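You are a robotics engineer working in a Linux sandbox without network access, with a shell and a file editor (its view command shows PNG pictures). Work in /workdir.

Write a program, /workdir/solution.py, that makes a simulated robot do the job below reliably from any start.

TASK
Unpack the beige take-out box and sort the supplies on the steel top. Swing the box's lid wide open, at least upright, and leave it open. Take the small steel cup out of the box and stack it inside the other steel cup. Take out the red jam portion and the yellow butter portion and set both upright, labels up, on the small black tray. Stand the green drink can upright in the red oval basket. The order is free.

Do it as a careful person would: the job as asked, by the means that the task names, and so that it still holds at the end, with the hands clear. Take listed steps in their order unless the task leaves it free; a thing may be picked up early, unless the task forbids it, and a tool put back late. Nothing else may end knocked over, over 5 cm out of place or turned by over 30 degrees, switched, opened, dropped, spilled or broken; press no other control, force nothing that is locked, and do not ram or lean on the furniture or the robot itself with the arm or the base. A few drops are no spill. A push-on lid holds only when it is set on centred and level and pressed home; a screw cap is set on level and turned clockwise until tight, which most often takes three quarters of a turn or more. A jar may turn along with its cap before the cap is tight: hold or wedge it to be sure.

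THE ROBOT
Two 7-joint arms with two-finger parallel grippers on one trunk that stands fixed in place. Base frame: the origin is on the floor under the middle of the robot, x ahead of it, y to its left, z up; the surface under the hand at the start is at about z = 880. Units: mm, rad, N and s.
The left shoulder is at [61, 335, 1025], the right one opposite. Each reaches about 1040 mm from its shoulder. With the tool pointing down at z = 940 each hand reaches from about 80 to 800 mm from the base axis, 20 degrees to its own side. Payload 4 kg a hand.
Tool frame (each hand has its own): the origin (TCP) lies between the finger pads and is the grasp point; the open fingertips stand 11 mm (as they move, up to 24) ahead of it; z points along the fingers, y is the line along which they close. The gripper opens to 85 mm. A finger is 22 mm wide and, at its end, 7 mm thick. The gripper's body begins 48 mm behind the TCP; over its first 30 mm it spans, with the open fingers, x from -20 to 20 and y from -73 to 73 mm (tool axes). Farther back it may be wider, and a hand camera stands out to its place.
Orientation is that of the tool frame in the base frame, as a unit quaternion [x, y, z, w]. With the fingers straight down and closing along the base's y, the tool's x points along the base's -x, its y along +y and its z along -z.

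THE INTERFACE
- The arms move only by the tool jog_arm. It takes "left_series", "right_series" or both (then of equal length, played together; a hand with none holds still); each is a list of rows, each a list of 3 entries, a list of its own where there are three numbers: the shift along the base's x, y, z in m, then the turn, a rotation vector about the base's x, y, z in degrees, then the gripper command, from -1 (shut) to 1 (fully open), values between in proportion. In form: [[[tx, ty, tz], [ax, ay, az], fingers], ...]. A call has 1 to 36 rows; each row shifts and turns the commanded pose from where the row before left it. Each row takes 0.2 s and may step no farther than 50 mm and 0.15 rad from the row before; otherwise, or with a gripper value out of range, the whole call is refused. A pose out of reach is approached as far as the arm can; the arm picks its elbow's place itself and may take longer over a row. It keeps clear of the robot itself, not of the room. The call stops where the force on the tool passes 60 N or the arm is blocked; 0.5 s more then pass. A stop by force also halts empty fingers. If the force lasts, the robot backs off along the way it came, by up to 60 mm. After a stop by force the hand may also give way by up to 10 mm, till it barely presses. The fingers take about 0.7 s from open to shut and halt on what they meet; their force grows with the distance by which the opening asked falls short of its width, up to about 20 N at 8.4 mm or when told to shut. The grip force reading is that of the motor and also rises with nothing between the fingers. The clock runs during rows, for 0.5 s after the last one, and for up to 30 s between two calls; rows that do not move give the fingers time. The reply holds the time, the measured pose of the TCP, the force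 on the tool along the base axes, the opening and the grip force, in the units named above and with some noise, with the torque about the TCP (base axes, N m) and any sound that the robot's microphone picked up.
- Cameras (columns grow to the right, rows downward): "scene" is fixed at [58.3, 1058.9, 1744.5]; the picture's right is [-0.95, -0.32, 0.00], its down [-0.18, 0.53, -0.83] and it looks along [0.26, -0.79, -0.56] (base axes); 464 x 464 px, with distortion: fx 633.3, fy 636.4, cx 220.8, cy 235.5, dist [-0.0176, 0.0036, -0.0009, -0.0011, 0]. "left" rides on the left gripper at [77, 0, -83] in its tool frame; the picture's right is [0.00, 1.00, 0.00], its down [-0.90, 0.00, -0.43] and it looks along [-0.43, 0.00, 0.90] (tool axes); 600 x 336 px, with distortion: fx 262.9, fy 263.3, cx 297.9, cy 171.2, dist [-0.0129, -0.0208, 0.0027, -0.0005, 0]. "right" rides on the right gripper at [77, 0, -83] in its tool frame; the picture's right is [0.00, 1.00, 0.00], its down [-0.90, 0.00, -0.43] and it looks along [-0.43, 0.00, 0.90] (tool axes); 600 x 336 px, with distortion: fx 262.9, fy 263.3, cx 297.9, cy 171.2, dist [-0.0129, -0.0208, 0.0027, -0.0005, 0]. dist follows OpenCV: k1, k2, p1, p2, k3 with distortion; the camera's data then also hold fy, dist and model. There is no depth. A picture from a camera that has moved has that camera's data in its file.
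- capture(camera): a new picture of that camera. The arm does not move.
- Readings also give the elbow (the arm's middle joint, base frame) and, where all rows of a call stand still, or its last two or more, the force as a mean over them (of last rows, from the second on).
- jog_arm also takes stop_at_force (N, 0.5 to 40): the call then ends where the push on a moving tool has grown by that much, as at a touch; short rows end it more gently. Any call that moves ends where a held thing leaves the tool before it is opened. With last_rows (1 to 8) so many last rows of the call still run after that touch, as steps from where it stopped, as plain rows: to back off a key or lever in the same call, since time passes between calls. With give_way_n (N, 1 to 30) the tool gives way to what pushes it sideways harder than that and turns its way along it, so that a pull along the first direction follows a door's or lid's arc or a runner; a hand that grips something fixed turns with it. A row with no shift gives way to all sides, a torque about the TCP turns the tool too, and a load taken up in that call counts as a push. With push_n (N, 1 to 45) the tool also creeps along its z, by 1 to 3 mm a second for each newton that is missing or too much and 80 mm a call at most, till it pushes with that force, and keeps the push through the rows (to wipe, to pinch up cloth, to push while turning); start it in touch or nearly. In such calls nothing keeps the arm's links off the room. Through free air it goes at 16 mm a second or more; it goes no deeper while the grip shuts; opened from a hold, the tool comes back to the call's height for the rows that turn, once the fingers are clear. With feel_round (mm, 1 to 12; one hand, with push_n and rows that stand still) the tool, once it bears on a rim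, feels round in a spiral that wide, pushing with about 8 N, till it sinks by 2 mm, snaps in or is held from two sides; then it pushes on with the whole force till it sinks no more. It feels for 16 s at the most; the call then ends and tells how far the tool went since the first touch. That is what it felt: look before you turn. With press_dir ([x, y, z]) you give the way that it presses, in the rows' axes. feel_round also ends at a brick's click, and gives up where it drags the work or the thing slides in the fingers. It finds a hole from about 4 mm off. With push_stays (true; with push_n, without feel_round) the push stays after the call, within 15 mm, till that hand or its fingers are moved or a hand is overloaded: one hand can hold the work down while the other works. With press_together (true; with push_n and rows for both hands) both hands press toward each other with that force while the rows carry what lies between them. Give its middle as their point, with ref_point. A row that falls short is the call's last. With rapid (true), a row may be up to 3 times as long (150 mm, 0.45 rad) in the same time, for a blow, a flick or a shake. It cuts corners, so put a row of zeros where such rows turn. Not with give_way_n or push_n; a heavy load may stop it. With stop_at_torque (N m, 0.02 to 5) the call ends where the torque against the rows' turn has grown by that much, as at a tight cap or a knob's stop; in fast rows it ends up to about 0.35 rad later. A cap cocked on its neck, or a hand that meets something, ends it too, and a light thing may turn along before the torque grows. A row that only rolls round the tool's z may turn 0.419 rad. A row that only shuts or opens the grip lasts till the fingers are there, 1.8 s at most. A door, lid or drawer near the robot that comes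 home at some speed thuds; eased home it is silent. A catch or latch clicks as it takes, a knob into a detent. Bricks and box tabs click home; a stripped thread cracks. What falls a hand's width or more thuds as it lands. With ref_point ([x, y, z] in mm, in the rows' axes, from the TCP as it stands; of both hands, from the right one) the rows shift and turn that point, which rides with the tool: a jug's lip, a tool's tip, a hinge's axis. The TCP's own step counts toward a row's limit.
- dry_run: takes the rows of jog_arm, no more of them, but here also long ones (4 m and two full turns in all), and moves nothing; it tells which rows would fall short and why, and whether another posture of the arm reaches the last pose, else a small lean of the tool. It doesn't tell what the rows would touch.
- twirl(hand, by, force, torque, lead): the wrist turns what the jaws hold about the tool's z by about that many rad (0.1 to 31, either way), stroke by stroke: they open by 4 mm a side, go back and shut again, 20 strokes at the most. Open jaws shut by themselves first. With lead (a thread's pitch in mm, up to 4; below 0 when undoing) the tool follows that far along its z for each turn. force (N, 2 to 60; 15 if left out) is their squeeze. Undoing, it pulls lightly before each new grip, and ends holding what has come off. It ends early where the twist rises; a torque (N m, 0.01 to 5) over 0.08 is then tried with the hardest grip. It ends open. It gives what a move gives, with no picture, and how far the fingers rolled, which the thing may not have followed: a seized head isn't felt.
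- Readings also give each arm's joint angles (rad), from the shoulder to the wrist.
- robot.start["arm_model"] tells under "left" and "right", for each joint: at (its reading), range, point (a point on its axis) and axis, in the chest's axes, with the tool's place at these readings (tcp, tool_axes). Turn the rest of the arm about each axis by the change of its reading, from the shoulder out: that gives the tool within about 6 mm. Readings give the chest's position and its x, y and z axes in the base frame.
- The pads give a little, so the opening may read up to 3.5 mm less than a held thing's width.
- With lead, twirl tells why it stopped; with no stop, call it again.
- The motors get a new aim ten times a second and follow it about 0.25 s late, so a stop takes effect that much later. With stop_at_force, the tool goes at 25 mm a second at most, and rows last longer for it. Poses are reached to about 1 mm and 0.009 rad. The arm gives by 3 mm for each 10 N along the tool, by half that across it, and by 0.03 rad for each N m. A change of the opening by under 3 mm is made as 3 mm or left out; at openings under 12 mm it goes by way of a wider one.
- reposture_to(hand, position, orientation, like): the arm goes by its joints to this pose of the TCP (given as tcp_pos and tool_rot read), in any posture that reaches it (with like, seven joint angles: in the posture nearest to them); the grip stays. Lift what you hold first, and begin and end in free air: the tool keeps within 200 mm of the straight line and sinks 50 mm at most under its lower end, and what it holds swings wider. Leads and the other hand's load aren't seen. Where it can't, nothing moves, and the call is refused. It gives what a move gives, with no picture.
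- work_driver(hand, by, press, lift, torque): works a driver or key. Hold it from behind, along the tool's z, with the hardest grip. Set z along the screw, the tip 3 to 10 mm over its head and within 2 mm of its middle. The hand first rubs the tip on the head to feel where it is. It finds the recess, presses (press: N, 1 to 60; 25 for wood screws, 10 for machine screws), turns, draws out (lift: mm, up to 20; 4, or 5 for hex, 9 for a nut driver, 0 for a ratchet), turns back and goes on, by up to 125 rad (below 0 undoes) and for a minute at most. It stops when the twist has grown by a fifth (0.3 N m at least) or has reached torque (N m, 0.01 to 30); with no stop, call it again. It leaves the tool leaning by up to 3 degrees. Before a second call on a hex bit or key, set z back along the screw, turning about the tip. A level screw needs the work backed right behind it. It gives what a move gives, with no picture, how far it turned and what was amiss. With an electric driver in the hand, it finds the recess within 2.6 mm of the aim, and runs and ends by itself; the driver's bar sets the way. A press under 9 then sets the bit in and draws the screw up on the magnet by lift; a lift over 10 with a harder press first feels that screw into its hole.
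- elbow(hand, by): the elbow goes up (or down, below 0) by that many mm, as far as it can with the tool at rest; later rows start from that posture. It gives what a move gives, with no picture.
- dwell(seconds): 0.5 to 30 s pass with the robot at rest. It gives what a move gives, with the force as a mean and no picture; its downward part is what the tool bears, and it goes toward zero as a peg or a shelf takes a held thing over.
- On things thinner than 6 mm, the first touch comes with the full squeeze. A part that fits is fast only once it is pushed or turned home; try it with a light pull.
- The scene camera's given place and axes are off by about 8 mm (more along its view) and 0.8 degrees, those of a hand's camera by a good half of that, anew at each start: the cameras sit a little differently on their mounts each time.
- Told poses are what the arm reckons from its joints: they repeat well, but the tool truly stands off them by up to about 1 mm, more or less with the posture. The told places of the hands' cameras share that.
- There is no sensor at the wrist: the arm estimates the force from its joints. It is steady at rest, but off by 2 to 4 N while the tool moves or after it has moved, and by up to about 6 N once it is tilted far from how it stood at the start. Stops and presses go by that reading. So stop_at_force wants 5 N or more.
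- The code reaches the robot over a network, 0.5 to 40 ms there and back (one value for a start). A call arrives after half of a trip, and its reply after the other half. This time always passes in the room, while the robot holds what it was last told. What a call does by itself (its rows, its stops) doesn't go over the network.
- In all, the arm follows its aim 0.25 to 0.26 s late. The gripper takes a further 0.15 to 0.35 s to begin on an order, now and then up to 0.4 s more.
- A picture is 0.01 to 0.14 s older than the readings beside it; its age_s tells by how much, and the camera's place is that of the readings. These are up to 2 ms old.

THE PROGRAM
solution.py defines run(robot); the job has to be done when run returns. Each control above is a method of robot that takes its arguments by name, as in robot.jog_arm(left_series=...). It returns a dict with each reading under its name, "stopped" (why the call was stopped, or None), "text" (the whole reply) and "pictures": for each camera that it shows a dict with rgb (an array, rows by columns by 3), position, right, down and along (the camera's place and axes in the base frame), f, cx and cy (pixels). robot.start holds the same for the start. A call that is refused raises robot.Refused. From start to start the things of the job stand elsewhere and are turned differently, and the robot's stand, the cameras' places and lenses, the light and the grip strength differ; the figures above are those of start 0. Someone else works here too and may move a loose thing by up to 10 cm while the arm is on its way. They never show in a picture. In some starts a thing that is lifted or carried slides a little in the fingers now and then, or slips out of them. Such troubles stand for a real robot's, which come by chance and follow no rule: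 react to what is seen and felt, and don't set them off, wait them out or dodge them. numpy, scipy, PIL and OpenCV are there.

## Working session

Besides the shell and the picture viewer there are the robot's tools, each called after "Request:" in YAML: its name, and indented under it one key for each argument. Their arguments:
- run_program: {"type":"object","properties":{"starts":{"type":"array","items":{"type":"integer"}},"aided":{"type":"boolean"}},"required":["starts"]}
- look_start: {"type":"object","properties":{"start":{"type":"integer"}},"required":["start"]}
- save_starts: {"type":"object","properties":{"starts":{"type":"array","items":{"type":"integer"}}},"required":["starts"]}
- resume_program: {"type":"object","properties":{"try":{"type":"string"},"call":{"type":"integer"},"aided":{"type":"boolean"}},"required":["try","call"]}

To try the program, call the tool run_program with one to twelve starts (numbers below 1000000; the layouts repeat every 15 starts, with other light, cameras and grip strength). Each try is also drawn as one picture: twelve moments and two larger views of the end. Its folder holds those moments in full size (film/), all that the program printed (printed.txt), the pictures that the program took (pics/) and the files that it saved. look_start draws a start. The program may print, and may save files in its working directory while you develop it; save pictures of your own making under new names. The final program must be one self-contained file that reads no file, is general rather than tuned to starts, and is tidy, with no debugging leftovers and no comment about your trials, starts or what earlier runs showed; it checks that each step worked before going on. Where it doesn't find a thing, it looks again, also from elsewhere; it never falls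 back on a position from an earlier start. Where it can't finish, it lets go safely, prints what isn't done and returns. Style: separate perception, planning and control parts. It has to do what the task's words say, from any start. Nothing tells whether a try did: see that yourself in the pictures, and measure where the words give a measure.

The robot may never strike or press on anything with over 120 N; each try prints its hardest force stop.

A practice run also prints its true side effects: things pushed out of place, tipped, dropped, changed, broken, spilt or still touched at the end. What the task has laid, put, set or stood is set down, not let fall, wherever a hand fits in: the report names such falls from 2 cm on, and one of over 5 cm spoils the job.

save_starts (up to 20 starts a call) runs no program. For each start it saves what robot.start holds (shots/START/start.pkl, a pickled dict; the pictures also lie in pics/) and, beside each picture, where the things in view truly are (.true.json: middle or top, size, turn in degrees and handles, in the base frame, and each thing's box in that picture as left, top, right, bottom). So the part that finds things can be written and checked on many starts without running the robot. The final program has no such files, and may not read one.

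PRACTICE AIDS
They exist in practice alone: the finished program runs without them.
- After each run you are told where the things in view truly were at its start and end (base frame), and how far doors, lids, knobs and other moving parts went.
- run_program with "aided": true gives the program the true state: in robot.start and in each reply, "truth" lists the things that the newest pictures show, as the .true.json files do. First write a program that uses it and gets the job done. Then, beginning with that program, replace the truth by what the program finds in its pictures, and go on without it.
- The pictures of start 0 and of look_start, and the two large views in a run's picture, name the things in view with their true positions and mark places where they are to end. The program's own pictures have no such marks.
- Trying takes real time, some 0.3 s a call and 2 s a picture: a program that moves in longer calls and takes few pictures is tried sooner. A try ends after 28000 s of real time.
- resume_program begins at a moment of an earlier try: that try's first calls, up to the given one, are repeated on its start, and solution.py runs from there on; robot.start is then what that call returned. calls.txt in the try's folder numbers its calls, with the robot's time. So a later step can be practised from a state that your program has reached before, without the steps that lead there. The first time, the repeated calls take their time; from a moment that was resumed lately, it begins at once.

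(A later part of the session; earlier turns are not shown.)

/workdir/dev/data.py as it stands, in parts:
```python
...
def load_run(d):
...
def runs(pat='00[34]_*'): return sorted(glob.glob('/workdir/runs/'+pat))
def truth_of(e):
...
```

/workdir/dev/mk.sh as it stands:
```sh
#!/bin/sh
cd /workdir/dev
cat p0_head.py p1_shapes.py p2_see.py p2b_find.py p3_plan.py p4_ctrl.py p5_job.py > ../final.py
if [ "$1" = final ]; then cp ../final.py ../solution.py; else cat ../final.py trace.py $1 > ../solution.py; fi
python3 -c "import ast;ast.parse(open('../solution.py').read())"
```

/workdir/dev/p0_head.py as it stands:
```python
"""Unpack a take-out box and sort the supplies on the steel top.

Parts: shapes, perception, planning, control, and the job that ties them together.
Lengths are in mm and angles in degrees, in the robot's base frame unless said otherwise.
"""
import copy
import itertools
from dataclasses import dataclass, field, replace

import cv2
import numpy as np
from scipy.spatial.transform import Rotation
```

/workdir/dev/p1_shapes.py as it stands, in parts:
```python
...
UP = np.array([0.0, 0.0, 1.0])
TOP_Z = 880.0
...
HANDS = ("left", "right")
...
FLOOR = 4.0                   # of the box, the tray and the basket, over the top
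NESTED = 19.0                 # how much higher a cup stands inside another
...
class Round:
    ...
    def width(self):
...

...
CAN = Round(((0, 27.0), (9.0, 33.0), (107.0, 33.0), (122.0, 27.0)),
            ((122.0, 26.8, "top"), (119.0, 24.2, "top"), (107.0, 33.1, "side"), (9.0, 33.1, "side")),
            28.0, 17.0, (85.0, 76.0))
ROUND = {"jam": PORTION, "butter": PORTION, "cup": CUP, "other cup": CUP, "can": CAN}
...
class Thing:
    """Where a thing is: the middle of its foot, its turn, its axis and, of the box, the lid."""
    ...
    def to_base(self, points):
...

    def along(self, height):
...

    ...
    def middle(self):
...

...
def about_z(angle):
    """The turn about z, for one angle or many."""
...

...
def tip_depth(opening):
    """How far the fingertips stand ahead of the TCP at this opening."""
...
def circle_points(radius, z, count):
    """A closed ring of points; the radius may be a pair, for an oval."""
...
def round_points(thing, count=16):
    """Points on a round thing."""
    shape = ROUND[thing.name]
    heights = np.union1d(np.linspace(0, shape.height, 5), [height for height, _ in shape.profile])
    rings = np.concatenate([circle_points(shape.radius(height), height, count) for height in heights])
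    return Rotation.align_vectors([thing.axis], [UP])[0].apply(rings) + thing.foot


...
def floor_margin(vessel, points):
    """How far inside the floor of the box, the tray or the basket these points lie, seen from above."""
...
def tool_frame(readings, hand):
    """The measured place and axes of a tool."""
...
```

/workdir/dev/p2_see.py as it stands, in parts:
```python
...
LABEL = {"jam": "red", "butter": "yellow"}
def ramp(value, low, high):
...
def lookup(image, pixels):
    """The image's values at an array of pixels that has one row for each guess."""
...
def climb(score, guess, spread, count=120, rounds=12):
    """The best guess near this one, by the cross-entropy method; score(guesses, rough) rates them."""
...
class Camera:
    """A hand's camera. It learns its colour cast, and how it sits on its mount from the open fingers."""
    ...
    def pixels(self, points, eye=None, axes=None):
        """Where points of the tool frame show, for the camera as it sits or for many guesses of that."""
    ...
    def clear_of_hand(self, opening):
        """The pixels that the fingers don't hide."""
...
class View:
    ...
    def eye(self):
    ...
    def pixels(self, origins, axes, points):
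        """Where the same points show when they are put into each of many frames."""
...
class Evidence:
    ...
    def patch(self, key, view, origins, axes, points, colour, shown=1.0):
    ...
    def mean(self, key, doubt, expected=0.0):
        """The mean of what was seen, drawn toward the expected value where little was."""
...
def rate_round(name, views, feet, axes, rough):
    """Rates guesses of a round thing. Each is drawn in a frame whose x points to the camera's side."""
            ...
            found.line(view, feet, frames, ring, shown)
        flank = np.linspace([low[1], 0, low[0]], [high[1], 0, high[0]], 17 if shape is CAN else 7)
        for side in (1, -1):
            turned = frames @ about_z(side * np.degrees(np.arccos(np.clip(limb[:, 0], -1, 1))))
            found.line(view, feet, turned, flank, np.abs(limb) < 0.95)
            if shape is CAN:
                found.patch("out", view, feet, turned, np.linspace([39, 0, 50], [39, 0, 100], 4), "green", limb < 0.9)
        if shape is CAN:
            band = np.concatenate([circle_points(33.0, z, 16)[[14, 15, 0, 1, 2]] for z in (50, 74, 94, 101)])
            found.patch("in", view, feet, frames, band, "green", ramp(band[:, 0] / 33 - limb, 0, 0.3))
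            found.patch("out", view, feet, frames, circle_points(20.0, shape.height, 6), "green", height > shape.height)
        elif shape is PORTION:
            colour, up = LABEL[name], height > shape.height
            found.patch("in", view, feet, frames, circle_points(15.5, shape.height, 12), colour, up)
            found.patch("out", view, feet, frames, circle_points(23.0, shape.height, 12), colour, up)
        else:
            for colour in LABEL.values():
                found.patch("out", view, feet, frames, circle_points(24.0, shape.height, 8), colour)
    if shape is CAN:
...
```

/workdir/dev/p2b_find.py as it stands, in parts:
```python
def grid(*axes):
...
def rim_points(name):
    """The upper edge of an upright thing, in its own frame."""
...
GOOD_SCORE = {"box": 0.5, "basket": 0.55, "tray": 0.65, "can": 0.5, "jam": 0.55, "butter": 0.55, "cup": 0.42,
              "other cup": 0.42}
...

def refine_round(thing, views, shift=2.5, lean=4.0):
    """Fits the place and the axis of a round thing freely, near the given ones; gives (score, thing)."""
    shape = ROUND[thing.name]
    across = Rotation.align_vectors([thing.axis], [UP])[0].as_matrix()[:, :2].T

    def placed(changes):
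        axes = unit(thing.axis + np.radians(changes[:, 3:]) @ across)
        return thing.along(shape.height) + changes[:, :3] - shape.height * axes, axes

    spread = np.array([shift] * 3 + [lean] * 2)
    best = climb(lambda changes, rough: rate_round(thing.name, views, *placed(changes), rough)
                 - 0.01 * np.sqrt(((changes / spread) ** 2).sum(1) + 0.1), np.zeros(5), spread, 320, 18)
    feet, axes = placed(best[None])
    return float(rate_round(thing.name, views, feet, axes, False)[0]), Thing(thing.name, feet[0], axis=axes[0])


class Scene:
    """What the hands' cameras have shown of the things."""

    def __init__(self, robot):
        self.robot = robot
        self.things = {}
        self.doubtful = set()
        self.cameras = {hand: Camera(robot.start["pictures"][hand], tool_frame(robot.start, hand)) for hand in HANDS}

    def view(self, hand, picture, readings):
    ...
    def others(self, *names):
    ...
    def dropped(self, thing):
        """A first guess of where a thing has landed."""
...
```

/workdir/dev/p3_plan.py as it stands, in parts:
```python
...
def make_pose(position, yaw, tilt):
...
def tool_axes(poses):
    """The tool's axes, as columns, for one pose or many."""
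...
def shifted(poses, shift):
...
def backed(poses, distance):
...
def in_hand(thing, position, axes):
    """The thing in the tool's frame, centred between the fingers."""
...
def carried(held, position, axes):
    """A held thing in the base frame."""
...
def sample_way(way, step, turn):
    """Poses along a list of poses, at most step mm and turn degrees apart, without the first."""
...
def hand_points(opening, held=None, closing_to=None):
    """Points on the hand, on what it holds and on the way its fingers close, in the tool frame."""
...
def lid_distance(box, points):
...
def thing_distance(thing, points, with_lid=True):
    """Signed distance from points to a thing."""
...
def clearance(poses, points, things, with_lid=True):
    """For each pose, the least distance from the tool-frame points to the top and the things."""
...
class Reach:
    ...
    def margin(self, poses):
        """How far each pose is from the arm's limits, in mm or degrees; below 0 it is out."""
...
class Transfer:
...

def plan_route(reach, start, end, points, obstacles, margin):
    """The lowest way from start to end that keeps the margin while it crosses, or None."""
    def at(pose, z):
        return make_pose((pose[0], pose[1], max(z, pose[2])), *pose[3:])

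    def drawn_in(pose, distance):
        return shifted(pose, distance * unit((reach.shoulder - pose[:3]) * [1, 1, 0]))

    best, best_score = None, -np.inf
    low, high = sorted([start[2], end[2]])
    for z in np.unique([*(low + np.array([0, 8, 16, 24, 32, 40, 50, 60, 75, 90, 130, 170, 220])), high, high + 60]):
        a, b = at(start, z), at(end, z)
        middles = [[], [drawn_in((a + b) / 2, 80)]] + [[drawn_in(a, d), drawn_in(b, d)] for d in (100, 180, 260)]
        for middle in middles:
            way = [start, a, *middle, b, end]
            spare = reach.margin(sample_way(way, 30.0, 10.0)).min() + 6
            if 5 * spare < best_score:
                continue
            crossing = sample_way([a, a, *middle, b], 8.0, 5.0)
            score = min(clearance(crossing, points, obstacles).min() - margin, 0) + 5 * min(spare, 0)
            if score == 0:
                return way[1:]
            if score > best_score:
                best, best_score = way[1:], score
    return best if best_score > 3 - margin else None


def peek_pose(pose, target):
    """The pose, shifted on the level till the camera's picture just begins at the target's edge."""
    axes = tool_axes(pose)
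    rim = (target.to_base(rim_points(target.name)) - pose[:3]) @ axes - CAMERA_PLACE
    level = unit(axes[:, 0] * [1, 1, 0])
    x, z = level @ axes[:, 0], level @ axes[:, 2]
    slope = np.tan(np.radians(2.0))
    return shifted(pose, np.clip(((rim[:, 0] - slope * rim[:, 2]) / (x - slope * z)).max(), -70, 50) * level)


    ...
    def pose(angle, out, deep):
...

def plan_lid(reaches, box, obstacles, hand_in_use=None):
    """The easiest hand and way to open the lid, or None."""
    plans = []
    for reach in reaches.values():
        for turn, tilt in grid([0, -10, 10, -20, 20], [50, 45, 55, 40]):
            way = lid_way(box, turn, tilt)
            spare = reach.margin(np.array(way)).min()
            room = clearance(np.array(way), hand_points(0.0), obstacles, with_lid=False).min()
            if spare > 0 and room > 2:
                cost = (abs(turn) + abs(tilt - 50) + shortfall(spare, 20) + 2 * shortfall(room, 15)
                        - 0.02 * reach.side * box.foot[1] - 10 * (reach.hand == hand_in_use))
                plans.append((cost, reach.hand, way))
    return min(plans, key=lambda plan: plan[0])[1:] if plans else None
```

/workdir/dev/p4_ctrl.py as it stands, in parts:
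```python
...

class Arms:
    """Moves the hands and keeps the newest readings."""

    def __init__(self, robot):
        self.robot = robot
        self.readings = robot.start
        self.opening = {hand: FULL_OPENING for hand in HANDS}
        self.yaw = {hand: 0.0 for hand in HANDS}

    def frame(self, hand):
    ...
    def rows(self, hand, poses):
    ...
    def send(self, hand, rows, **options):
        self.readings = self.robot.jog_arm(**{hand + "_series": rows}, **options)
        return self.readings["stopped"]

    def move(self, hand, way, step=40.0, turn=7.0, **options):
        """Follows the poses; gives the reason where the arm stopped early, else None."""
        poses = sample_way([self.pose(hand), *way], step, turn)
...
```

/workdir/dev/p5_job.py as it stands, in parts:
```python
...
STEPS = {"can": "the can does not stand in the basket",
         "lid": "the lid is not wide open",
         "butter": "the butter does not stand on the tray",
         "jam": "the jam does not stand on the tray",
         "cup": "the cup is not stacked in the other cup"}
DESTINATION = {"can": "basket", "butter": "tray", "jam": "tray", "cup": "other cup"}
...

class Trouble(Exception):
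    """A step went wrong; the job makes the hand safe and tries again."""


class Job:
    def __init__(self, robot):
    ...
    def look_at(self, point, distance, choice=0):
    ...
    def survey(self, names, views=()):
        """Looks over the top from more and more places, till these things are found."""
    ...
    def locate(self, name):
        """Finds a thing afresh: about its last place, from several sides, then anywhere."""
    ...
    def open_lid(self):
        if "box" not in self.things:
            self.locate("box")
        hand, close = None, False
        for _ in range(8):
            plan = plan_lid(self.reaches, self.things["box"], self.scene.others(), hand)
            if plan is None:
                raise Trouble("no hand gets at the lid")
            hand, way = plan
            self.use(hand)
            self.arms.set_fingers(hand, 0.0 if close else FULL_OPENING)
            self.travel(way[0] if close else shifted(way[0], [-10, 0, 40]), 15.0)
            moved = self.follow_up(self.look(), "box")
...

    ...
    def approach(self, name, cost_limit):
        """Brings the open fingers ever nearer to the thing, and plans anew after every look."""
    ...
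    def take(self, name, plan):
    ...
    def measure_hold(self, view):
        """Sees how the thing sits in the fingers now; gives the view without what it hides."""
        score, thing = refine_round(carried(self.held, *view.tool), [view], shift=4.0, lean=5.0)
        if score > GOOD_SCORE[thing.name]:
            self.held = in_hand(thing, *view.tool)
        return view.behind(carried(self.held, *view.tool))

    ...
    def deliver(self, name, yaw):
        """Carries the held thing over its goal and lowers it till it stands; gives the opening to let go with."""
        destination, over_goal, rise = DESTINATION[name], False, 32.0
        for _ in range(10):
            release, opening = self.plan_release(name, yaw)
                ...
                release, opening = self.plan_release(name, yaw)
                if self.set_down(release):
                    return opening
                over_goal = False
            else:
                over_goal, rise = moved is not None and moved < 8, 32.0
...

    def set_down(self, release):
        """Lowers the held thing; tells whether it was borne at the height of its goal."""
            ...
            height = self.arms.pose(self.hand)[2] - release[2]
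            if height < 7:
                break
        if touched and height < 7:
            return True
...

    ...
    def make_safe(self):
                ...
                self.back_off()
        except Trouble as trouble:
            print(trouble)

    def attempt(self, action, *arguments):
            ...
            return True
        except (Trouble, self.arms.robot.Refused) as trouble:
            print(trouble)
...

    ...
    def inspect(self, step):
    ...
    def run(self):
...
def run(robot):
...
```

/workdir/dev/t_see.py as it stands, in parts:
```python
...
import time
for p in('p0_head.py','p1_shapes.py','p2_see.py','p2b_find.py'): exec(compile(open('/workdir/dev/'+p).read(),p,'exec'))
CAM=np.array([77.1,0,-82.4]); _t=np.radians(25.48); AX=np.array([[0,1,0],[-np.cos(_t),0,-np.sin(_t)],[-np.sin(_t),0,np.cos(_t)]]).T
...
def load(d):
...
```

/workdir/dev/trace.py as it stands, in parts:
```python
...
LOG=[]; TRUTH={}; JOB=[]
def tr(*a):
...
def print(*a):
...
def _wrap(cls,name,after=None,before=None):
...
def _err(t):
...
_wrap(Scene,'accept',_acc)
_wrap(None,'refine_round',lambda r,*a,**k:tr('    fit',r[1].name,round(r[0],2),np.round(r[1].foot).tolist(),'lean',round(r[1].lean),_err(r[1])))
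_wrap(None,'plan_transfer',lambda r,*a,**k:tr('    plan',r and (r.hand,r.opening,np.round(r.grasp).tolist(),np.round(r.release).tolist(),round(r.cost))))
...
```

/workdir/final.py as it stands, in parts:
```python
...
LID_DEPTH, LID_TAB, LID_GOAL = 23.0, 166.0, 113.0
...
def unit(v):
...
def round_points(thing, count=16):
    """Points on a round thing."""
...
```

```bash
cd /workdir/dev; python3 - <<'E'
import re
def sub(f,a,b,c=1):
    s=open(f).read(); assert a in s,(f,a); open(f,'w').write(s.replace(a,b,c))
sub('p1_shapes.py','''((122.0, 26.8, "top"), (119.0, 24.2, "top"), (107.0, 33.1, "side"), (9.0, 33.1, "side")),''',
'''((122.0, 26.8, "top"), (119.0, 24.2, "top"), (107.0, 33.1, "side"), (42.0, 33.1, "side"), (9.0, 33.1, "side")),''')
sub('p2_see.py','''            band = np.concatenate([circle_points(33.0, z, 16)[[14, 15, 0, 1, 2]] for z in (50, 74, 94, 101)])
            found.patch("in", view, feet, frames, band, "green", ramp(band[:, 0] / 33 - limb, 0, 0.3))
''','''            for key, heights in (("in", (50, 74, 94, 101)), ("out", (25,))):
                band = np.concatenate([circle_points(33.0, z, 16)[[14, 15, 0, 1, 2]] for z in heights])
                found.patch(key, view, feet, frames, band, "green", ramp(band[:, 0] / 33 - limb, 0, 0.3))
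''')
s=open('p2b_find.py').read()
a=s.index('def refine_round'); b=s.index('class Scene')
s=s[:a]+'''def fit_held(held, view):
    """How a held thing has slid and pitched between the fingers, as (score, thing in the tool's frame)."""
    shape, (position, axes) = ROUND[held.name], view.tool
    grip, spread = shape.height - shape.grip_below_top, np.array([2.0, 1.2, 5.0, 4.0])

    def placed(changes):
        pitched = Rotation.from_rotvec(np.outer(changes[:, 3], [0, 1, 0]), degrees=True).apply(held.axis)
        return held.along(grip) + changes[:, :3] - grip * pitched, pitched

    def rate(changes, rough):
        feet, pitched = placed(changes)
        return rate_round(held.name, [view], position + feet @ axes.T, pitched @ axes.T, rough)

    best = climb(lambda changes, rough: rate(changes, rough) - 0.015 * np.sqrt(((changes / spread) ** 2).sum(1) + 0.1),
                 np.zeros(4), spread, 320, 18)[None]
    (foot,), (axis,) = placed(best)
    return float(rate(best, False)[0]), Thing(held.name, foot * [1, 0, 1], axis=axis)


'''+s[b:]
open('p2b_find.py','w').write(s)
sub('p5_job.py','''        score, thing = refine_round(carried(self.held, *view.tool), [view], shift=4.0, lean=5.0)
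        if score > GOOD_SCORE[thing.name]:
            self.held = in_hand(thing, *view.tool)
''','''        score, held = fit_held(self.held, view)
        if score > GOOD_SCORE[held.name]:
            self.held = held
''')
sub('trace.py','''_wrap(None,'refine_round',lambda r,*a,**k:tr('    fit',r[1].name,round(r[0],2),np.round(r[1].foot).tolist(),'lean',round(r[1].lean),_err(r[1])))''',
'''def _fit(r,held,view):
    t=carried(r[1],*view.tool); tr('    fit',t.name,round(r[0],2),np.round(t.foot).tolist(),'lean',round(t.lean),_err(t))
_wrap(None,'fit_held',_fit)''')
E
cat > t9.py <<'E'
from t_see import *
exec(open('p3_plan.py').read())
import collections,sys
S=collections.defaultdict(list)
for d in runs(sys.argv[1]):
    L=load(d); log=load_run(d); prev=None
    for (v,tag,T),e in zip(L[2:],log):
        if not e.get('held'): prev=None; continue
        held=prev or Thing(e['held'][0],np.array(e['held'][1]),axis=np.array(e['held'][2]))
        s,prev=fit_held(held,v); f=carried(prev,*v.tool); n=f.name
        c=[t for t in e['truth'] if t['name']=={'can':'drink can','cup':'sauce cup'}.get(n,n+' portion')]
        t=min(c,key=lambda t:np.linalg.norm(np.array(t['centre'])-f.middle))
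        err=(f.middle-t['centre'])@v.tool[1]
        S['portion' if n in LABEL else n].append([s,*err,f.lean-t['tilt']])
        if np.linalg.norm(err)>3 or abs(f.lean-t['tilt'])>4: print(os.path.basename(d),n,round(s,2),err.round(1),round(f.lean),t['tilt'])
for n,a in S.items():
    a=np.array(a); print(n,len(a),'min',a.min(0).round(2),'mean',a.mean(0).round(2),'sd',a.std(0).round(2),'max',a.max(0).round(2))
E
time python3 t9.py '00[56]_*'
```

```text
005_start20 can 0.71 [ 1.8  0.3 -4.7] 0 1
005_start20 can 0.7 [ 1.1 -0.5 -4.4] 0 0
005_start20 jam 0.82 [ 0.3 -0.2 -0.8] 0 5
006_start26 cup 0.81 [ 1.7 -0.7 -2.8] 2 0
006_start26 cup 0.72 [ 2.2 -1.  -2.8] 0 2
006_start27 butter 0.79 [-2.4 -0.5  1.2] 7 0
006_start27 butter 0.82 [-2.2 -0.4  0.9] 0 7
006_start28 can 0.9 [3.3 0.7 1. ] 0 1
006_start28 can 0.89 [ 3.3 -0.   1.4] 0 0
006_start30 butter 0.74 [-2.8  0.2  1.6] 2 0
006_start30 butter 0.74 [-3.2  0.2  1.9] 0 2
006_start33 jam 0.87 [-0.2 -0.   0.2] 4 0
006_start33 jam 0.86 [ 0.2  0.2 -0.6] 0 5
can 36 min [ 0.7   0.05 -0.87 -4.67 -0.87] mean [ 0.86  0.85  0.24 -0.88 -0.  ] sd [0.07 0.68 0.53 1.14 0.41] max [0.98 3.29 1.36 1.39 0.63]
portion 56 min [ 0.68 -3.2  -1.42 -1.47 -6.54] mean [ 0.8  -0.99  0.06  0.57 -0.16] sd [0.05 1.03 0.7  0.82 2.02] max [0.89 1.78 1.56 2.07 7.27]
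cup 28 min [ 0.53 -1.45 -1.49 -2.83 -3.32] mean [ 0.69  0.53 -0.05 -0.74 -0.28] sd [0.09 1.   0.87 0.96 1.43] max [0.82 2.36 2.12 0.9  2.27]
real	1m2.310s
user	1m1.362s
sys	0m2.046s
```

```bash
cd /workdir/dev; python3 - <<'E'
def sub(f,a,b,c=1):
    s=open(f).read(); assert a in s,(f,a); open(f,'w').write(s.replace(a,b,c))
sub('p2b_find.py','''    grip, spread = shape.height - shape.grip_below_top, np.array([2.0, 1.2, 5.0, 4.0])
''','''    grip = shape.height - shape.grip_below_top
''')
sub('p2b_find.py','''    best = climb(lambda changes, rough: rate(changes, rough) - 0.015 * np.sqrt(((changes / spread) ** 2).sum(1) + 0.1),
                 np.zeros(4), spread, 320, 18)[None]
''','''    best = climb(lambda changes, rough: rate(changes, rough) - np.abs(changes) @ [0.012, 0.01, 0.004, 0.014],
                 np.zeros(4), [2.0, 1.2, 5.0, 3.0], 320, 18)[None]
''')
E
time python3 t9.py '00[56]_*'
```

```text
006_start28 can 0.9 [3.2 0.7 1.1] 0 1
006_start28 can 0.89 [ 3.1 -0.   1.5] 0 0
can 36 min [ 0.68 -0.22 -0.87 -1.54 -0.81] mean [ 0.85  0.7   0.24 -0.58  0.02] sd [0.07 0.67 0.53 0.69 0.42] max [0.97 3.18 1.36 1.46 0.89]
portion 56 min [ 0.67 -1.88 -1.42 -1.75 -2.85] mean [ 0.79 -0.4   0.06  0.   -0.19] sd [0.06 0.79 0.7  0.56 0.7 ] max [0.89 1.35 1.56 1.1  1.51]
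cup 28 min [ 0.53 -1.51 -1.49 -1.63 -3.71] mean [ 0.69  0.5  -0.05 -0.54 -0.49] sd [0.09 0.89 0.87 0.71 1.29] max [0.84 2.23 2.12 0.84 1.63]
real	0m55.831s
user	0m55.981s
sys	0m1.412s
```

```bash
cd /workdir/dev; python3 - <<'E'
def sub(f,a,b,c=1):
    s=open(f).read(); assert a in s,(f,a); open(f,'w').write(s.replace(a,b,c))
s=open('p3_plan.py').read()
a=s.index('def plan_route'); b=s.index('def peek_pose')
s=s[:a]+'''def routes(start, end, shoulder, free):
    """Ways that rise from start, cross on one level and sink to end, the shortest first."""
    low, high = sorted([start[2], end[2]])
    ways = []
    for z in np.unique([*(low + np.array([0, 8, 16, 24, 32, 40, 50, 60, 75, 90, 130, 170, 220])), high, high + 60]):
        ends = np.array([make_pose((*pose[:2], max(z, pose[2])), *pose[3:]) for pose in (start, end)])
        if free(ends).all():
            inward = unit((shoulder - ends[:, :3]) * [1, 1, 0])
            bends = grid(np.arange(280.0, 761.0, 60.0), np.arange(-330.0, 331.0, 60.0), [z], *ends.mean(0)[3:, None])
            middles = [[], *(shifted(ends, far * inward) for far in (100, 180, 260)), *bends[free(bends), None]]
            ways += [np.array([start, ends[0], *middle, ends[1], end]) for middle in middles]
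    return sorted(ways, key=lambda way: np.linalg.norm(np.diff(way[:, :3], axis=0), axis=1).sum() + 40 * len(way))


def plan_route(reach, start, end, points, obstacles, margin):
    """A short way from start to end that keeps the margin, or as much of it as it can, or None."""
    def free(poses):
        ok = reach.margin(poses) > -6
        if ok.any():
            ok[ok] = clearance(poses[ok], points, obstacles) >= kept
        return ok

    for kept in (margin, (margin + 3) / 2, 3.0):
        for way in routes(start, end, reach.shoulder, free):
            if all(free(sample_way(way[1:-1], step, turn)).all() for step, turn in ((50.0, 40.0), (8.0, 5.0))):
                return list(way[1:])
    return None


'''+s[b:]
s=s.replace('''def plan_lid(reaches''','''def in_way_of_lid(box, things):
    """Those of the things that the lid would meet as it swings open."""
    swept = [replace(box, lid=angle) for angle in np.arange(70.0, LID_GOAL + 10, 10.0)]
    return [thing for thing in things if thing.name == "can"
            and min(lid_distance(opened, round_points(thing)).min() for opened in swept) < 3]


def plan_lid(reaches''')
open('p3_plan.py','w').write(s)
E
grep -n "replace" p*.py | head
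```

```text
p0_head.py:8:from dataclasses import dataclass, field, replace
p3_plan.py:354:    swept = [replace(box, lid=angle) for angle in np.arange(70.0, LID_GOAL + 10, 10.0)]
```

```bash
cd /workdir/dev; python3 - <<'E'
def sub(f,a,b,c=1):
    s=open(f).read(); assert a in s,(f,a); open(f,'w').write(s.replace(a,b,c))
s=open('p3_plan.py').read()
a=s.index('def in_way_of_lid'); b=s.index('def plan_lid(')
s=s[:a]+'''def lid_meets(box, thing):
    """Tells whether the lid would meet a round thing behind the box as it swings open."""
    swung = [replace(box, lid=angle) for angle in np.arange(70.0, LID_GOAL + 10, 10.0)]
    return min(lid_distance(each, round_points(thing)).min() for each in swung) < 3


'''+s[b:]
open('p3_plan.py','w').write(s)
sub('p5_job.py','''            self.locate("box")
        hand, close = None, False
''','''            self.locate("box")
        if "can" in self.things and lid_meets(self.things["box"], self.things["can"]):
            raise Trouble("the can stands in the way of the lid")
        hand, close = None, False
''')
sub('p5_job.py','''        destination, over_goal, rise = DESTINATION[name], False, 32.0
''','''        destination, over_goal, rise, tolerance = DESTINATION[name], False, 32.0, 7.0
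''')
sub('p5_job.py','''                if self.set_down(release):
                    return opening
                over_goal = False
''','''                if self.set_down(release, tolerance):
                    return opening
                over_goal, tolerance = False, min(tolerance + 3.5, 14.0)
''')
sub('p5_job.py','''    def set_down(self, release):''','''    def set_down(self, release, tolerance):''')
sub('p5_job.py','''            if height < 7:
                break
        if touched and height < 7:''','''            if height < 7:
                break
        if touched and height < tolerance:''')
sub('p5_job.py','''class Trouble(Exception):
    """A step went wrong; the job makes the hand safe and tries again."""


''','')
sub('p4_ctrl.py','''class Arms:''','''class Trouble(Exception):
    """A step went wrong; the job makes the hand safe and tries again."""


class Arms:''')
sub('p4_ctrl.py','''        self.readings = self.robot.jog_arm(**{hand + "_series": rows}, **options)
''','''        try:
            self.readings = self.robot.jog_arm(**{hand + "_series": rows}, **options)
        except self.robot.Refused as refusal:
            raise Trouble(f"a move was refused: {refusal}") from refusal
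''')
sub('p5_job.py','''        except (Trouble, self.arms.robot.Refused) as trouble:''','''        except Trouble as trouble:''')
E
cat > sim.py <<'E'
"""Kinematic stand-in for the robot with perfect sight: finds planning and logic failures."""
import sys,glob,json,time,pickle,types,builtins
import numpy as np
sys.path.insert(0,'/workdir/dev')
for p in('p0_head.py','p1_shapes.py','p2_see.py','p2b_find.py','p3_plan.py','p4_ctrl.py','p5_job.py'): exec(compile(open('/workdir/dev/'+p).read(),p,'exec'))
from data import load_run,truth_of,runs
def layout(k):
    d=[d for d in runs('00[34]_*') if int(d.split('start')[1])==k][0]; W={}
    for e in load_run(d):
        T=truth_of(e)
        for n,t in T.items():
            if n=='lid' and 'box' not in W:
                ax=t['axis']; yaw=np.degrees(np.arctan2(-ax[0],ax[1])); W['box']=Thing('box',np.array(t['pivot'])-about_z(yaw)@[75,0,40],yaw,lid=24.7)
            elif n not in('lid','box') and n not in W: W[n]=Thing(n,np.array([*t['centre'][:2],t['foot_top_z'][0]],float),t['yaw'] if n not in ROUND else 0.)
    return W
if __name__=='__main__':
    pickle.dump([{n:(t.foot,t.yaw,t.lid) for n,t in layout(k).items()} for k in range(15)],open('/workdir/dev/layouts.pkl','wb'))
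    for k in range(15): print(k,{n:(t.foot[:2].round().astype(int).tolist(),round(t.yaw)) for n,t in layout(k).items()})
E
python3 sim.py; cd ..; dev/mk.sh final
```

```text
0 {'box': ([492, 50], 0), 'cup': ([492, 50], 0), 'jam': ([492, -16], 0), 'tray': ([293, 78], 91), 'butter': ([492, 116], 0), 'can': ([711, -186], 0), 'basket': ([357, -157], 176), 'other cup': ([439, 313], 0)}
1 {'box': ([562, 50], 0), 'cup': ([562, 50], 0), 'jam': ([562, -16], 0), 'tray': ([336, 78], -6), 'butter': ([562, 116], 0), 'can': ([694, -194], 0), 'basket': ([352, -152], -98), 'other cup': ([462, 225], 0)}
2 {'box': ([666, 0], 0), 'cup': ([666, 0], 0), 'jam': ([666, -66], 0), 'tray': ([334, 34], 100), 'butter': ([666, 66], 0), 'can': ([704, -176], 0), 'basket': ([443, -216], -167), 'other cup': ([695, 251], 0)}
3 {'box': ([725, -50], 0), 'cup': ([725, -50], 0), 'jam': ([725, -116], 0), 'tray': ([436, 113], -153), 'butter': ([725, 16], 0), 'can': ([769, -231], 0), 'basket': ([480, -228], -146), 'other cup': ([712, 150], 0)}
4 {'box': ([641, 0], 0), 'cup': ([641, 0], 0), 'jam': ([641, -66], 0), 'tray': ([537, 203], 29), 'butter': ([641, 66], 0), 'can': ([695, -200], 0), 'basket': ([370, -160], -30), 'other cup': ([311, 178], 0)}
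5 {'box': ([708, -50], 0), 'cup': ([708, -50], 0), 'jam': ([708, -116], 0), 'tray': ([397, 18], 41), 'butter': ([708, 16], 0), 'can': ([696, -216], 0), 'basket': ([495, -179], 3), 'other cup': ([679, 191], 0)}
6 {'box': ([752, 0], 0), 'cup': ([752, 0], 0), 'jam': ([752, -66], 0), 'tray': ([541, 84], 47), 'butter': ([752, 66], 0), 'can': ([745, -250], 0), 'basket': ([534, -196], 170), 'other cup': ([655, 247], 0)}
7 {'box': ([694, 0], 0), 'cup': ([694, 0], 0), 'jam': ([694, -66], 0), 'tray': ([417, 55], -99), 'butter': ([694, 66], 0), 'can': ([665, -189], 0), 'basket': ([504, -190], -180), 'other cup': ([482, 238], 0)}
8 {'box': ([610, 0], 0), 'cup': ([610, 0], 0), 'jam': ([610, -66], 0), 'tray': ([284, 15], -173), 'butter': ([610, 66], 0), 'can': ([653, -189], 0), 'basket': ([420, -190], 180), 'other cup': ([315, 252], 0)}
9 {'box': ([500, 0], 0), 'cup': ([500, 0], 0), 'jam': ([500, -66], 0), 'tray': ([294, -37], 4), 'butter': ([500, 66], 0), 'can': ([692, -105], 0), 'basket': ([363, -213], 3), 'other cup': ([463, 172], 0)}
10 {'box': ([538, 0], 0), 'cup': ([538, 0], 0), 'jam': ([538, -66], 0), 'tray': ([334, 123], 105), 'butter': ([538, 66], 0), 'can': ([686, -126], 0), 'basket': ([348, -190], 180), 'other cup': ([518, 232], 0)}
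11 {'box': ([730, 12], 0), 'cup': ([730, 12], 0), 'jam': ([730, -54], 0), 'tray': ([440, 25], -50), 'butter': ([730, 78], 0), 'can': ([769, -180], 0), 'basket': ([540, -178], 180), 'other cup': ([598, 213], 0)}
12 {'box': ([708, 0], 0), 'cup': ([708, 0], 0), 'jam': ([708, -66], 0), 'tray': ([446, -14], -167), 'butter': ([708, 66], 0), 'can': ([753, -187], 0), 'basket': ([518, -190], -180), 'other cup': ([577, 175], 0)}
13 {'box': ([580, 71], 0), 'cup': ([580, 71], 0), 'jam': ([580, 5], 0), 'tray': ([352, 96], -38), 'butter': ([580, 137], 0), 'can': ([678, -260], 0), 'basket': ([372, -190], 16), 'other cup': ([277, 256], 0)}
14 {'box': ([630, 84], 0), 'cup': ([630, 84], 0), 'jam': ([630, 18], 0), 'tray': ([390, 130], 173), 'butter': ([630, 150], 0), 'can': ([608, -209], 0), 'basket': ([377, -142], 82), 'other cup': ([544, 255], 0)}
```

```bash
cd /workdir/dev; cat > sim.py <<'E'
"""Kinematic stand-in for the robot with perfect sight: finds planning and logic failures."""
import sys,glob,json,time,pickle,types,builtins,inspect,os
import numpy as np
for p in('p0_head.py','p1_shapes.py','p2_see.py','p2b_find.py','p3_plan.py','p4_ctrl.py','p5_job.py'): exec(compile(open('/workdir/dev/'+p).read(),p,'exec'))
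LAY=pickle.load(open('/workdir/dev/layouts.pkl','rb')); START=pickle.load(open('/workdir/shots/0/start.pkl','rb'))
CAMS={h:Camera(START['pictures'][h],tool_frame(START,h)) for h in HANDS}
V=os.environ.get('V'); MSG=[]
def print(*a):
    MSG.append(' '.join(map(str,a)))
    if V: builtins.print('!!',*a)
def gap(W,t):
    P=round_points(t); P=np.vstack([P,t.middle]); hi=P[P[:,2]>TOP_Z+FLOOR+1.5]
    return min([thing_distance(o,hi).min() for n,o in W.items() if n!=t.name]+[floor_margin(o,P[P[:,2]<t.foot[2]+1]).min() if False else 99 for o in W.values()])
def floor(W,xy):
    p=np.array([*xy,TOP_Z]); return TOP_Z+FLOOR*any(floor_margin(v,p)>0 for n,v in W.items() if n not in ROUND)
class Robot:
    class Refused(Exception): pass
    def __init__(s,k,seed,mode):
        s.r=np.random.default_rng(seed); s.start=START; s.mode=mode
        s.W={n:Thing(n,f.copy(),y,lid=l) for n,(f,y,l) in LAY[k].items()}
        s.T={h:list(tool_frame(START,h)) for h in HANDS}; s.w={h:85.2 for h in HANDS}; s.held=None; s.rows=0; s.worst=(99,''); s.note=''
        s.target=s.r.choice(['can','jam','butter','cup']) if ':' not in mode else mode.split(':')[1]; s.when=s.r.integers(2,22); s.fired=False; s.looks=0
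    def read(s,stopped=None):
        d={'stopped':stopped}
        for h in HANDS: d[h+'_tcp_pos']=s.T[h][0].copy(); d[h+'_tool_rot']=Rotation.from_matrix(s.T[h][1]).as_quat(); d[h+'_width']=s.w[h]
        return d
    def dwell(s,seconds): return s.read()
    def displace(s,n,centre,lo,hi,stance='upright',same=False):
        for k in range(400):
            a=s.r.uniform(0,6.283); xy=centre[:2]+s.r.uniform(lo,hi+k*0.2*(not same))*np.array([np.cos(a),np.sin(a)]); z=floor(s.W,xy)
            if same and z!=centre[2]: continue
            t=Thing(n,np.array([*xy,z])) if stance=='upright' else resting(n,stance,np.array([[*xy,z]]),s.r.uniform(0,360,1))[0]
            if gap(s.W,t)>(6 if same else 1.5) and 250<xy[0]<s.W['box'].foot[0]+190 and xy[0]<830 and abs(xy[1])<320:
                s.W[n]=t; s.note+=f' {n}->{stance} {t.middle.round().tolist()} ax {t.axis.round(1).tolist()}'; return
            if same and k>30 and k%30==0: lo*=0.7
    def jog_arm(s,left_series=None,right_series=None,stop_at_force=None):
        h='left' if left_series else 'right'; rows=left_series or right_series; stopped=None
        assert len(rows)<=36
        lidmove=any(f.function=='open_lid' for f in inspect.stack(0)[1:5]) and s.w[h]<1 and len(rows)>12
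        for t,a,g in rows:
            assert np.linalg.norm(t)<=0.0501 and np.radians(np.linalg.norm(a))<=0.1501
            s.rows+=1; s.T[h]=[s.T[h][0]+1000*np.array(t),Rotation.from_rotvec(a,degrees=True).as_matrix()@s.T[h][1]]; want=(g+1)/2*85.2
            p,R=s.T[h]
            if s.held and s.hand==h:
                n=s.held.name; s.W[n]=carried(s.held,p,R); s.count+=1
                if want>s.w[h]+1:
                    t=s.W[n]; s.held=None; s.w[h]=want; low=round_points(t)[:,2].min()-floor(s.W,t.middle[:2])
                    if low>2 and not(n=='cup' and low<21): s.note+=f' DROP {n} {low:.0f}'
                elif s.mode.startswith('slip') and not s.fired and n==s.target and s.count>=s.when and not stop_at_force:
                    s.fired=True; s.held=None; s.w[h]=0; s.displace(n,s.W[n].middle,0,25,s.mode.split(':')[0][4:] or 'upright'); return s.read('left the tool')
                elif stop_at_force:
                    t=s.W[n]; base=floor(s.W,t.middle[:2])+(NESTED if n=='cup' and np.linalg.norm((t.foot-s.W['other cup'].foot)[:2])<8 else 0)
                    low=round_points(t)[:,2].min()-base
                    if low<0: s.T[h][0]=p-low*UP; s.W[n]=carried(s.held,*s.T[h]); return s.read('touch')
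            else:
                if want<1<s.w[h]:
                    for n in ROUND:
                        q=(round_points(s.W[n],48)-p)@R; q=q[(np.abs(q[:,0])<11)&(q[:,2]<tip_depth(ROUND[n].width))&(q[:,2]>-25)]
                        if len(q) and np.abs(q[:,1]).max()<s.w[h]/2+1:
                            want=np.ptp(q[:,1])-1; s.held=in_hand(s.W[n],p,R); s.hand=h; s.count=0; break
                s.w[h]=want
            if not lidmove:
                P=hand_points(s.w[h]+(1.2 if s.held and s.hand==h else 0))@R.T+p
                for n,o in s.W.items():
                    if s.held and n==s.held.name: continue
                    d=thing_distance(o,P).min()
                    if s.held and s.hand==h and not(n=='other cup' and s.held.name=='cup'):
                        Q=round_points(s.W[s.held.name]); d=min(d,thing_distance(o,Q[Q[:,2]>TOP_Z+FLOOR+1.5]).min())
                    if d<s.worst[0] and not(n=='box' and s.w[h]<1 and o.lid>100 and not s.held and any(f.function=='open_lid' for f in inspect.stack(0)[1:5])): s.worst=(round(float(d),1),n+' '+'/'.join(f.function for f in inspect.stack(0)[3:7]))
        if lidmove: s.W['box'].lid=114.
        if V: builtins.print(' ',h,len(rows),s.T[h][0].round(),round(s.w[h]),[f.function for f in inspect.stack(0)[3:7]])
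        return s.read(stopped)
class SimView(View):
    def __init__(s,camera,tool,opening): s.camera,s.tool,s.opening=camera,tool,opening; s.clear=camera.clear_of_hand(opening)
class SimScene(Scene):
    def __init__(s,robot): s.robot=robot; s.things={}; s.doubtful=set(); s.cameras=CAMS
    def start_views(s): return [SimView(CAMS[h],tool_frame(START,h),85.) for h in HANDS]
    def capture(s,hand,readings):
        r=s.robot
        if r.mode.startswith('move') and not r.fired and any(f.function=='approach' and f.frame.f_locals['name']==r.target for f in inspect.stack(0)[1:4]):
            r.looks+=1
            if r.looks==2: r.fired=True; r.displace(r.target,r.W[r.target].foot,45,100,same=True)
        return SimView(CAMS[hand],tool_frame(readings,hand),readings[hand+'_width'])
    def seen(s,name,views,least):
        W=s.robot.W; t=W[name]
        P=t.to_base(rim_points(name)) if name not in ROUND else Rotation.align_vectors([t.axis],[UP])[0].apply(rim_points(name))+t.foot
        for v in views:
            ok=lookup(v.clear,v.pixels(np.zeros((1,3)),np.eye(3)[None],P))[0]>0.5
            rays=P[:,None]+unit(v.eye-P)[:,None]*np.arange(3,200,2.)[:,None]
            for n,o in W.items():
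                if n!=name and 'cup' not in n and not(s.robot.held and n==s.robot.held.name): ok&=thing_distance(o,rays).min(1)>0
            if ok.mean()>least: return True
        return False
    def find(s,name,views,reach=None,lids=None,**k):
        t=s.robot.W[name]; last=s.things.get(name) if reach else None; about=last or (s.things.get('box') if reach else None)
        if about and np.abs(t.middle-about.middle)[:2].max()>reach: return False
        if name in ROUND and not allowed(s,t,last,k): return False
        if not s.seen(name,views,0.25 if last else 0.6): return False
        s.things[name]=copy.deepcopy(t); s.doubtful.discard(name); return True
    def find_stack(s,view):
        W=s.robot.W
        if np.linalg.norm(W['cup'].foot-W['other cup'].foot-NESTED*UP)<4 and s.seen('cup',[view],0.4): s.things['cup']=copy.deepcopy(W['cup']); s.doubtful.discard('cup'); return True
        return False
def allowed(s,t,last,k): return t.lean<5
if os.path.exists('/workdir/dev/sim_more.py'): exec(open('/workdir/dev/sim_more.py').read())
Scene=SimScene
fit_held=lambda held,view:(1.0,held)
if __name__=='__main__':
    mode=sys.argv[1]; bad=0
    for seed in range(int(sys.argv[2]),int(sys.argv[3])):
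        r=Robot(seed%15,seed,mode); MSG.clear(); t0=time.process_time(); job=Job(r)
        if ':' in mode:
            keep={'can':['can'],}.get(r.target,['can','lid',r.target]); full=dict(STEPS)
            for k in full:
                if k not in keep: del STEPS[k]
        undone=job.run()
        if ':' in mode: STEPS.clear(); STEPS.update(full)
        bad+=bool(undone)
        if undone or r.worst[0]<0 or len(MSG)>2 or 'DROP' in r.note or V: builtins.print(seed,'FAIL' if undone else 'ok',r.note,'worst',r.worst,'rows',r.rows,'cpu',round(time.process_time()-t0),list(dict.fromkeys(MSG))[:4],len(MSG),flush=True)
    builtins.print('failed',bad)
E
export OMP_NUM_THREADS=1 OPENBLAS_NUM_THREADS=1; (time python3 sim.py move:can 0 60 > /tmp/a.txt 2>&1) & (time python3 sim.py slip:can 0 60 > /tmp/b.txt 2>&1); wait; cut -c1-330 /tmp/a.txt /tmp/b.txt
```

```text
failed 0
5 ok  can->upright [496.0, -195.0, 945.0] ax [0.0, 0.0, 1.0] worst (-9.2, 'can back_off/make_safe/attempt/run') rows 166 cpu 2 ['the can slipped out of the fingers'] 1
18 ok  can->upright [464.0, -231.0, 945.0] ax [0.0, 0.0, 1.0] worst (-2.4, 'can back_off/make_safe/attempt/run') rows 151 cpu 2 ['the can slipped out of the fingers'] 1
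21 ok  can->upright [654.0, -204.0, 941.0] ax [0.0, 0.0, 1.0] worst (-0.3, 'basket follow/travel/peek/deliver') rows 149 cpu 2 ['the can slipped out of the fingers'] 1
22 ok  can->upright [505.0, -188.0, 945.0] ax [0.0, 0.0, 1.0] worst (-13.4, 'can back_off/make_safe/attempt/run') rows 145 cpu 2 ['the can slipped out of the fingers'] 1
26 ok  can->upright [525.0, -171.0, 945.0] ax [0.0, 0.0, 1.0] worst (-8.4, 'can back_off/make_safe/attempt/run') rows 153 cpu 2 ['the can slipped out of the fingers'] 1
32 ok  can->upright [434.0, -208.0, 945.0] ax [0.0, 0.0, 1.0] worst (-7.0, 'can back_off/make_safe/attempt/run') rows 148 cpu 2 ['the can slipped out of the fingers'] 1
33 ok  can->upright [448.0, -236.0, 945.0] ax [0.0, 0.0, 1.0] worst (-4.6, 'can back_off/make_safe/attempt/run') rows 151 cpu 2 ['the can slipped out of the fingers'] 1
36 ok  can->upright [649.0, -217.0, 941.0] ax [0.0, 0.0, 1.0] worst (-1.0, 'basket follow/travel/peek/deliver') rows 149 cpu 2 ['the can slipped out of the fingers'] 1
39 ok  can->upright [365.0, -211.0, 945.0] ax [0.0, 0.0, 1.0] worst (-9.2, 'can back_off/make_safe/attempt/run') rows 177 cpu 3 ['the can slipped out of the fingers'] 1
49 ok  can->upright [687.0, -205.0, 941.0] ax [0.0, 0.0, 1.0] worst (-1.2, 'can back_off/make_safe/attempt/run') rows 150 cpu 2 ['the can slipped out of the fingers'] 1
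50 ok  can->upright [502.0, -191.0, 945.0] ax [0.0, 0.0, 1.0] worst (-17.2, 'can back_off/make_safe/attempt/run') rows 171 cpu 2 ['the can slipped out of the fingers'] 1
51 ok  can->upright [646.0, -221.0, 941.0] ax [0.0, 0.0, 1.0] worst (-1.3, 'basket follow/travel/peek/deliver') rows 149 cpu 2 ['the can slipped out of the fingers'] 1
53 ok  can->upright [388.0, -187.0, 945.0] ax [0.0, 0.0, 1.0] worst (-5.4, 'can back_off/make_safe/attempt/run') rows 142 cpu 3 ['the can slipped out of the fingers'] 1
59 ok  can->upright [378.0, -145.0, 945.0] ax [0.0, 0.0, 1.0] worst (-8.5, 'can back_off/make_safe/attempt/run') rows 144 cpu 3 ['the can slipped out of the fingers'] 1
failed 0
real	1m20.048s
user	1m18.488s
sys	0m0.710s

real	2m17.867s
user	2m14.048s
sys	0m2.165s
```

```bash
cd /workdir/dev; python3 - <<'E'
def sub(f,a,b,c=1):
    s=open(f).read(); assert a in s,(f,a); open(f,'w').write(s.replace(a,b,c))
sub('p1_shapes.py','''np.union1d(np.linspace(0, shape.height, 5), [height''','''np.union1d(np.arange(0, shape.height - 4, 11.0), [height''')
E
cat > x_drop.py <<'E'

# ---- dev experiment: let each thing go in mid-carry, to learn how things land ----
def _xrun(robot):
    j=Job(robot); rnd=np.random.default_rng(int(robot.start['left_tcp_pos'][0]*10))
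    j.survey(("box","basket","can","tray","other cup"),j.scene.start_views())
    def drop(name):
        for needed in (DESTINATION[name],name):
            if needed not in j.things: j.locate(needed)
        plan=j.approach(name,np.inf); j.take(name,plan); h=j.hand
        pts=hand_points(j.arms.width(h),j.held); start=j.arms.pose(h)
        way=plan_route(j.reaches[h],start,shifted(plan.release,32*UP),pts,j.scene.others(name),11.)
        poses=sample_way([start,*way],22.,5.); k=int(rnd.integers(2,len(poses)-1))
        if name!='can':
            off=[abs(floor_margin(j.things['box'],carried(j.held,p[:3],tool_axes(p)).middle)) for p in poses]
            if rnd.random()<0.7: k=max(int(np.argmin(off))-int(rnd.integers(1,4)),1)
        poses=poses[:min(k+4,36)]; rows=j.arms.rows(h,poses)
        for r in rows[k:]: r[2]=min(1.0,2*(ROUND[name].width+14)/85-1)
        j.arms.opening[h]=min(85.,ROUND[name].width+14); j.arms.send(h,rows); j.arms.yaw[h]=poses[-1][3]
        t=carried(j.held,poses[min(k+2,len(poses)-1)][:3],tool_axes(poses[min(k+2,len(poses)-1)])); j.held=None
        j.things[name]=j.scene.dropped(t); j.arms.move(h,[backed(j.arms.pose(h),50)])
        v=j.look_at(j.things[name].middle,300.)
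        c=[x for x in LOG[-1]['truth'] if x['name']=={'can':'drink can','cup':'sauce cup'}.get(name,name+' portion')]
        if not c: print(name,'gone'); return
        c=min(c,key=lambda x:np.linalg.norm(np.array(x['centre'])-t.middle))
        print(name,'from',round(t.foot[2]-880),'went',round(np.linalg.norm((np.array(c['centre'])-t.middle)[:2])),'tilt',c['tilt'],'z',c['centre'][2])
        tr(c)
        j.things[name]=j.scene.dropped(Thing(name,np.array(c['centre'],float)))
        if c['tilt']>8:
            for dist,choice in((220.,0),(200.,14)): j.look_at(np.array(c['centre'],float),dist,choice)
    for step in (lambda:drop('can'),j.open_lid,lambda:drop('butter'),lambda:drop('jam'),lambda:drop('cup')):
        j.attempt(step)
_run=_xrun
E
./mk.sh x_drop.py
```

```text
(no output)
```

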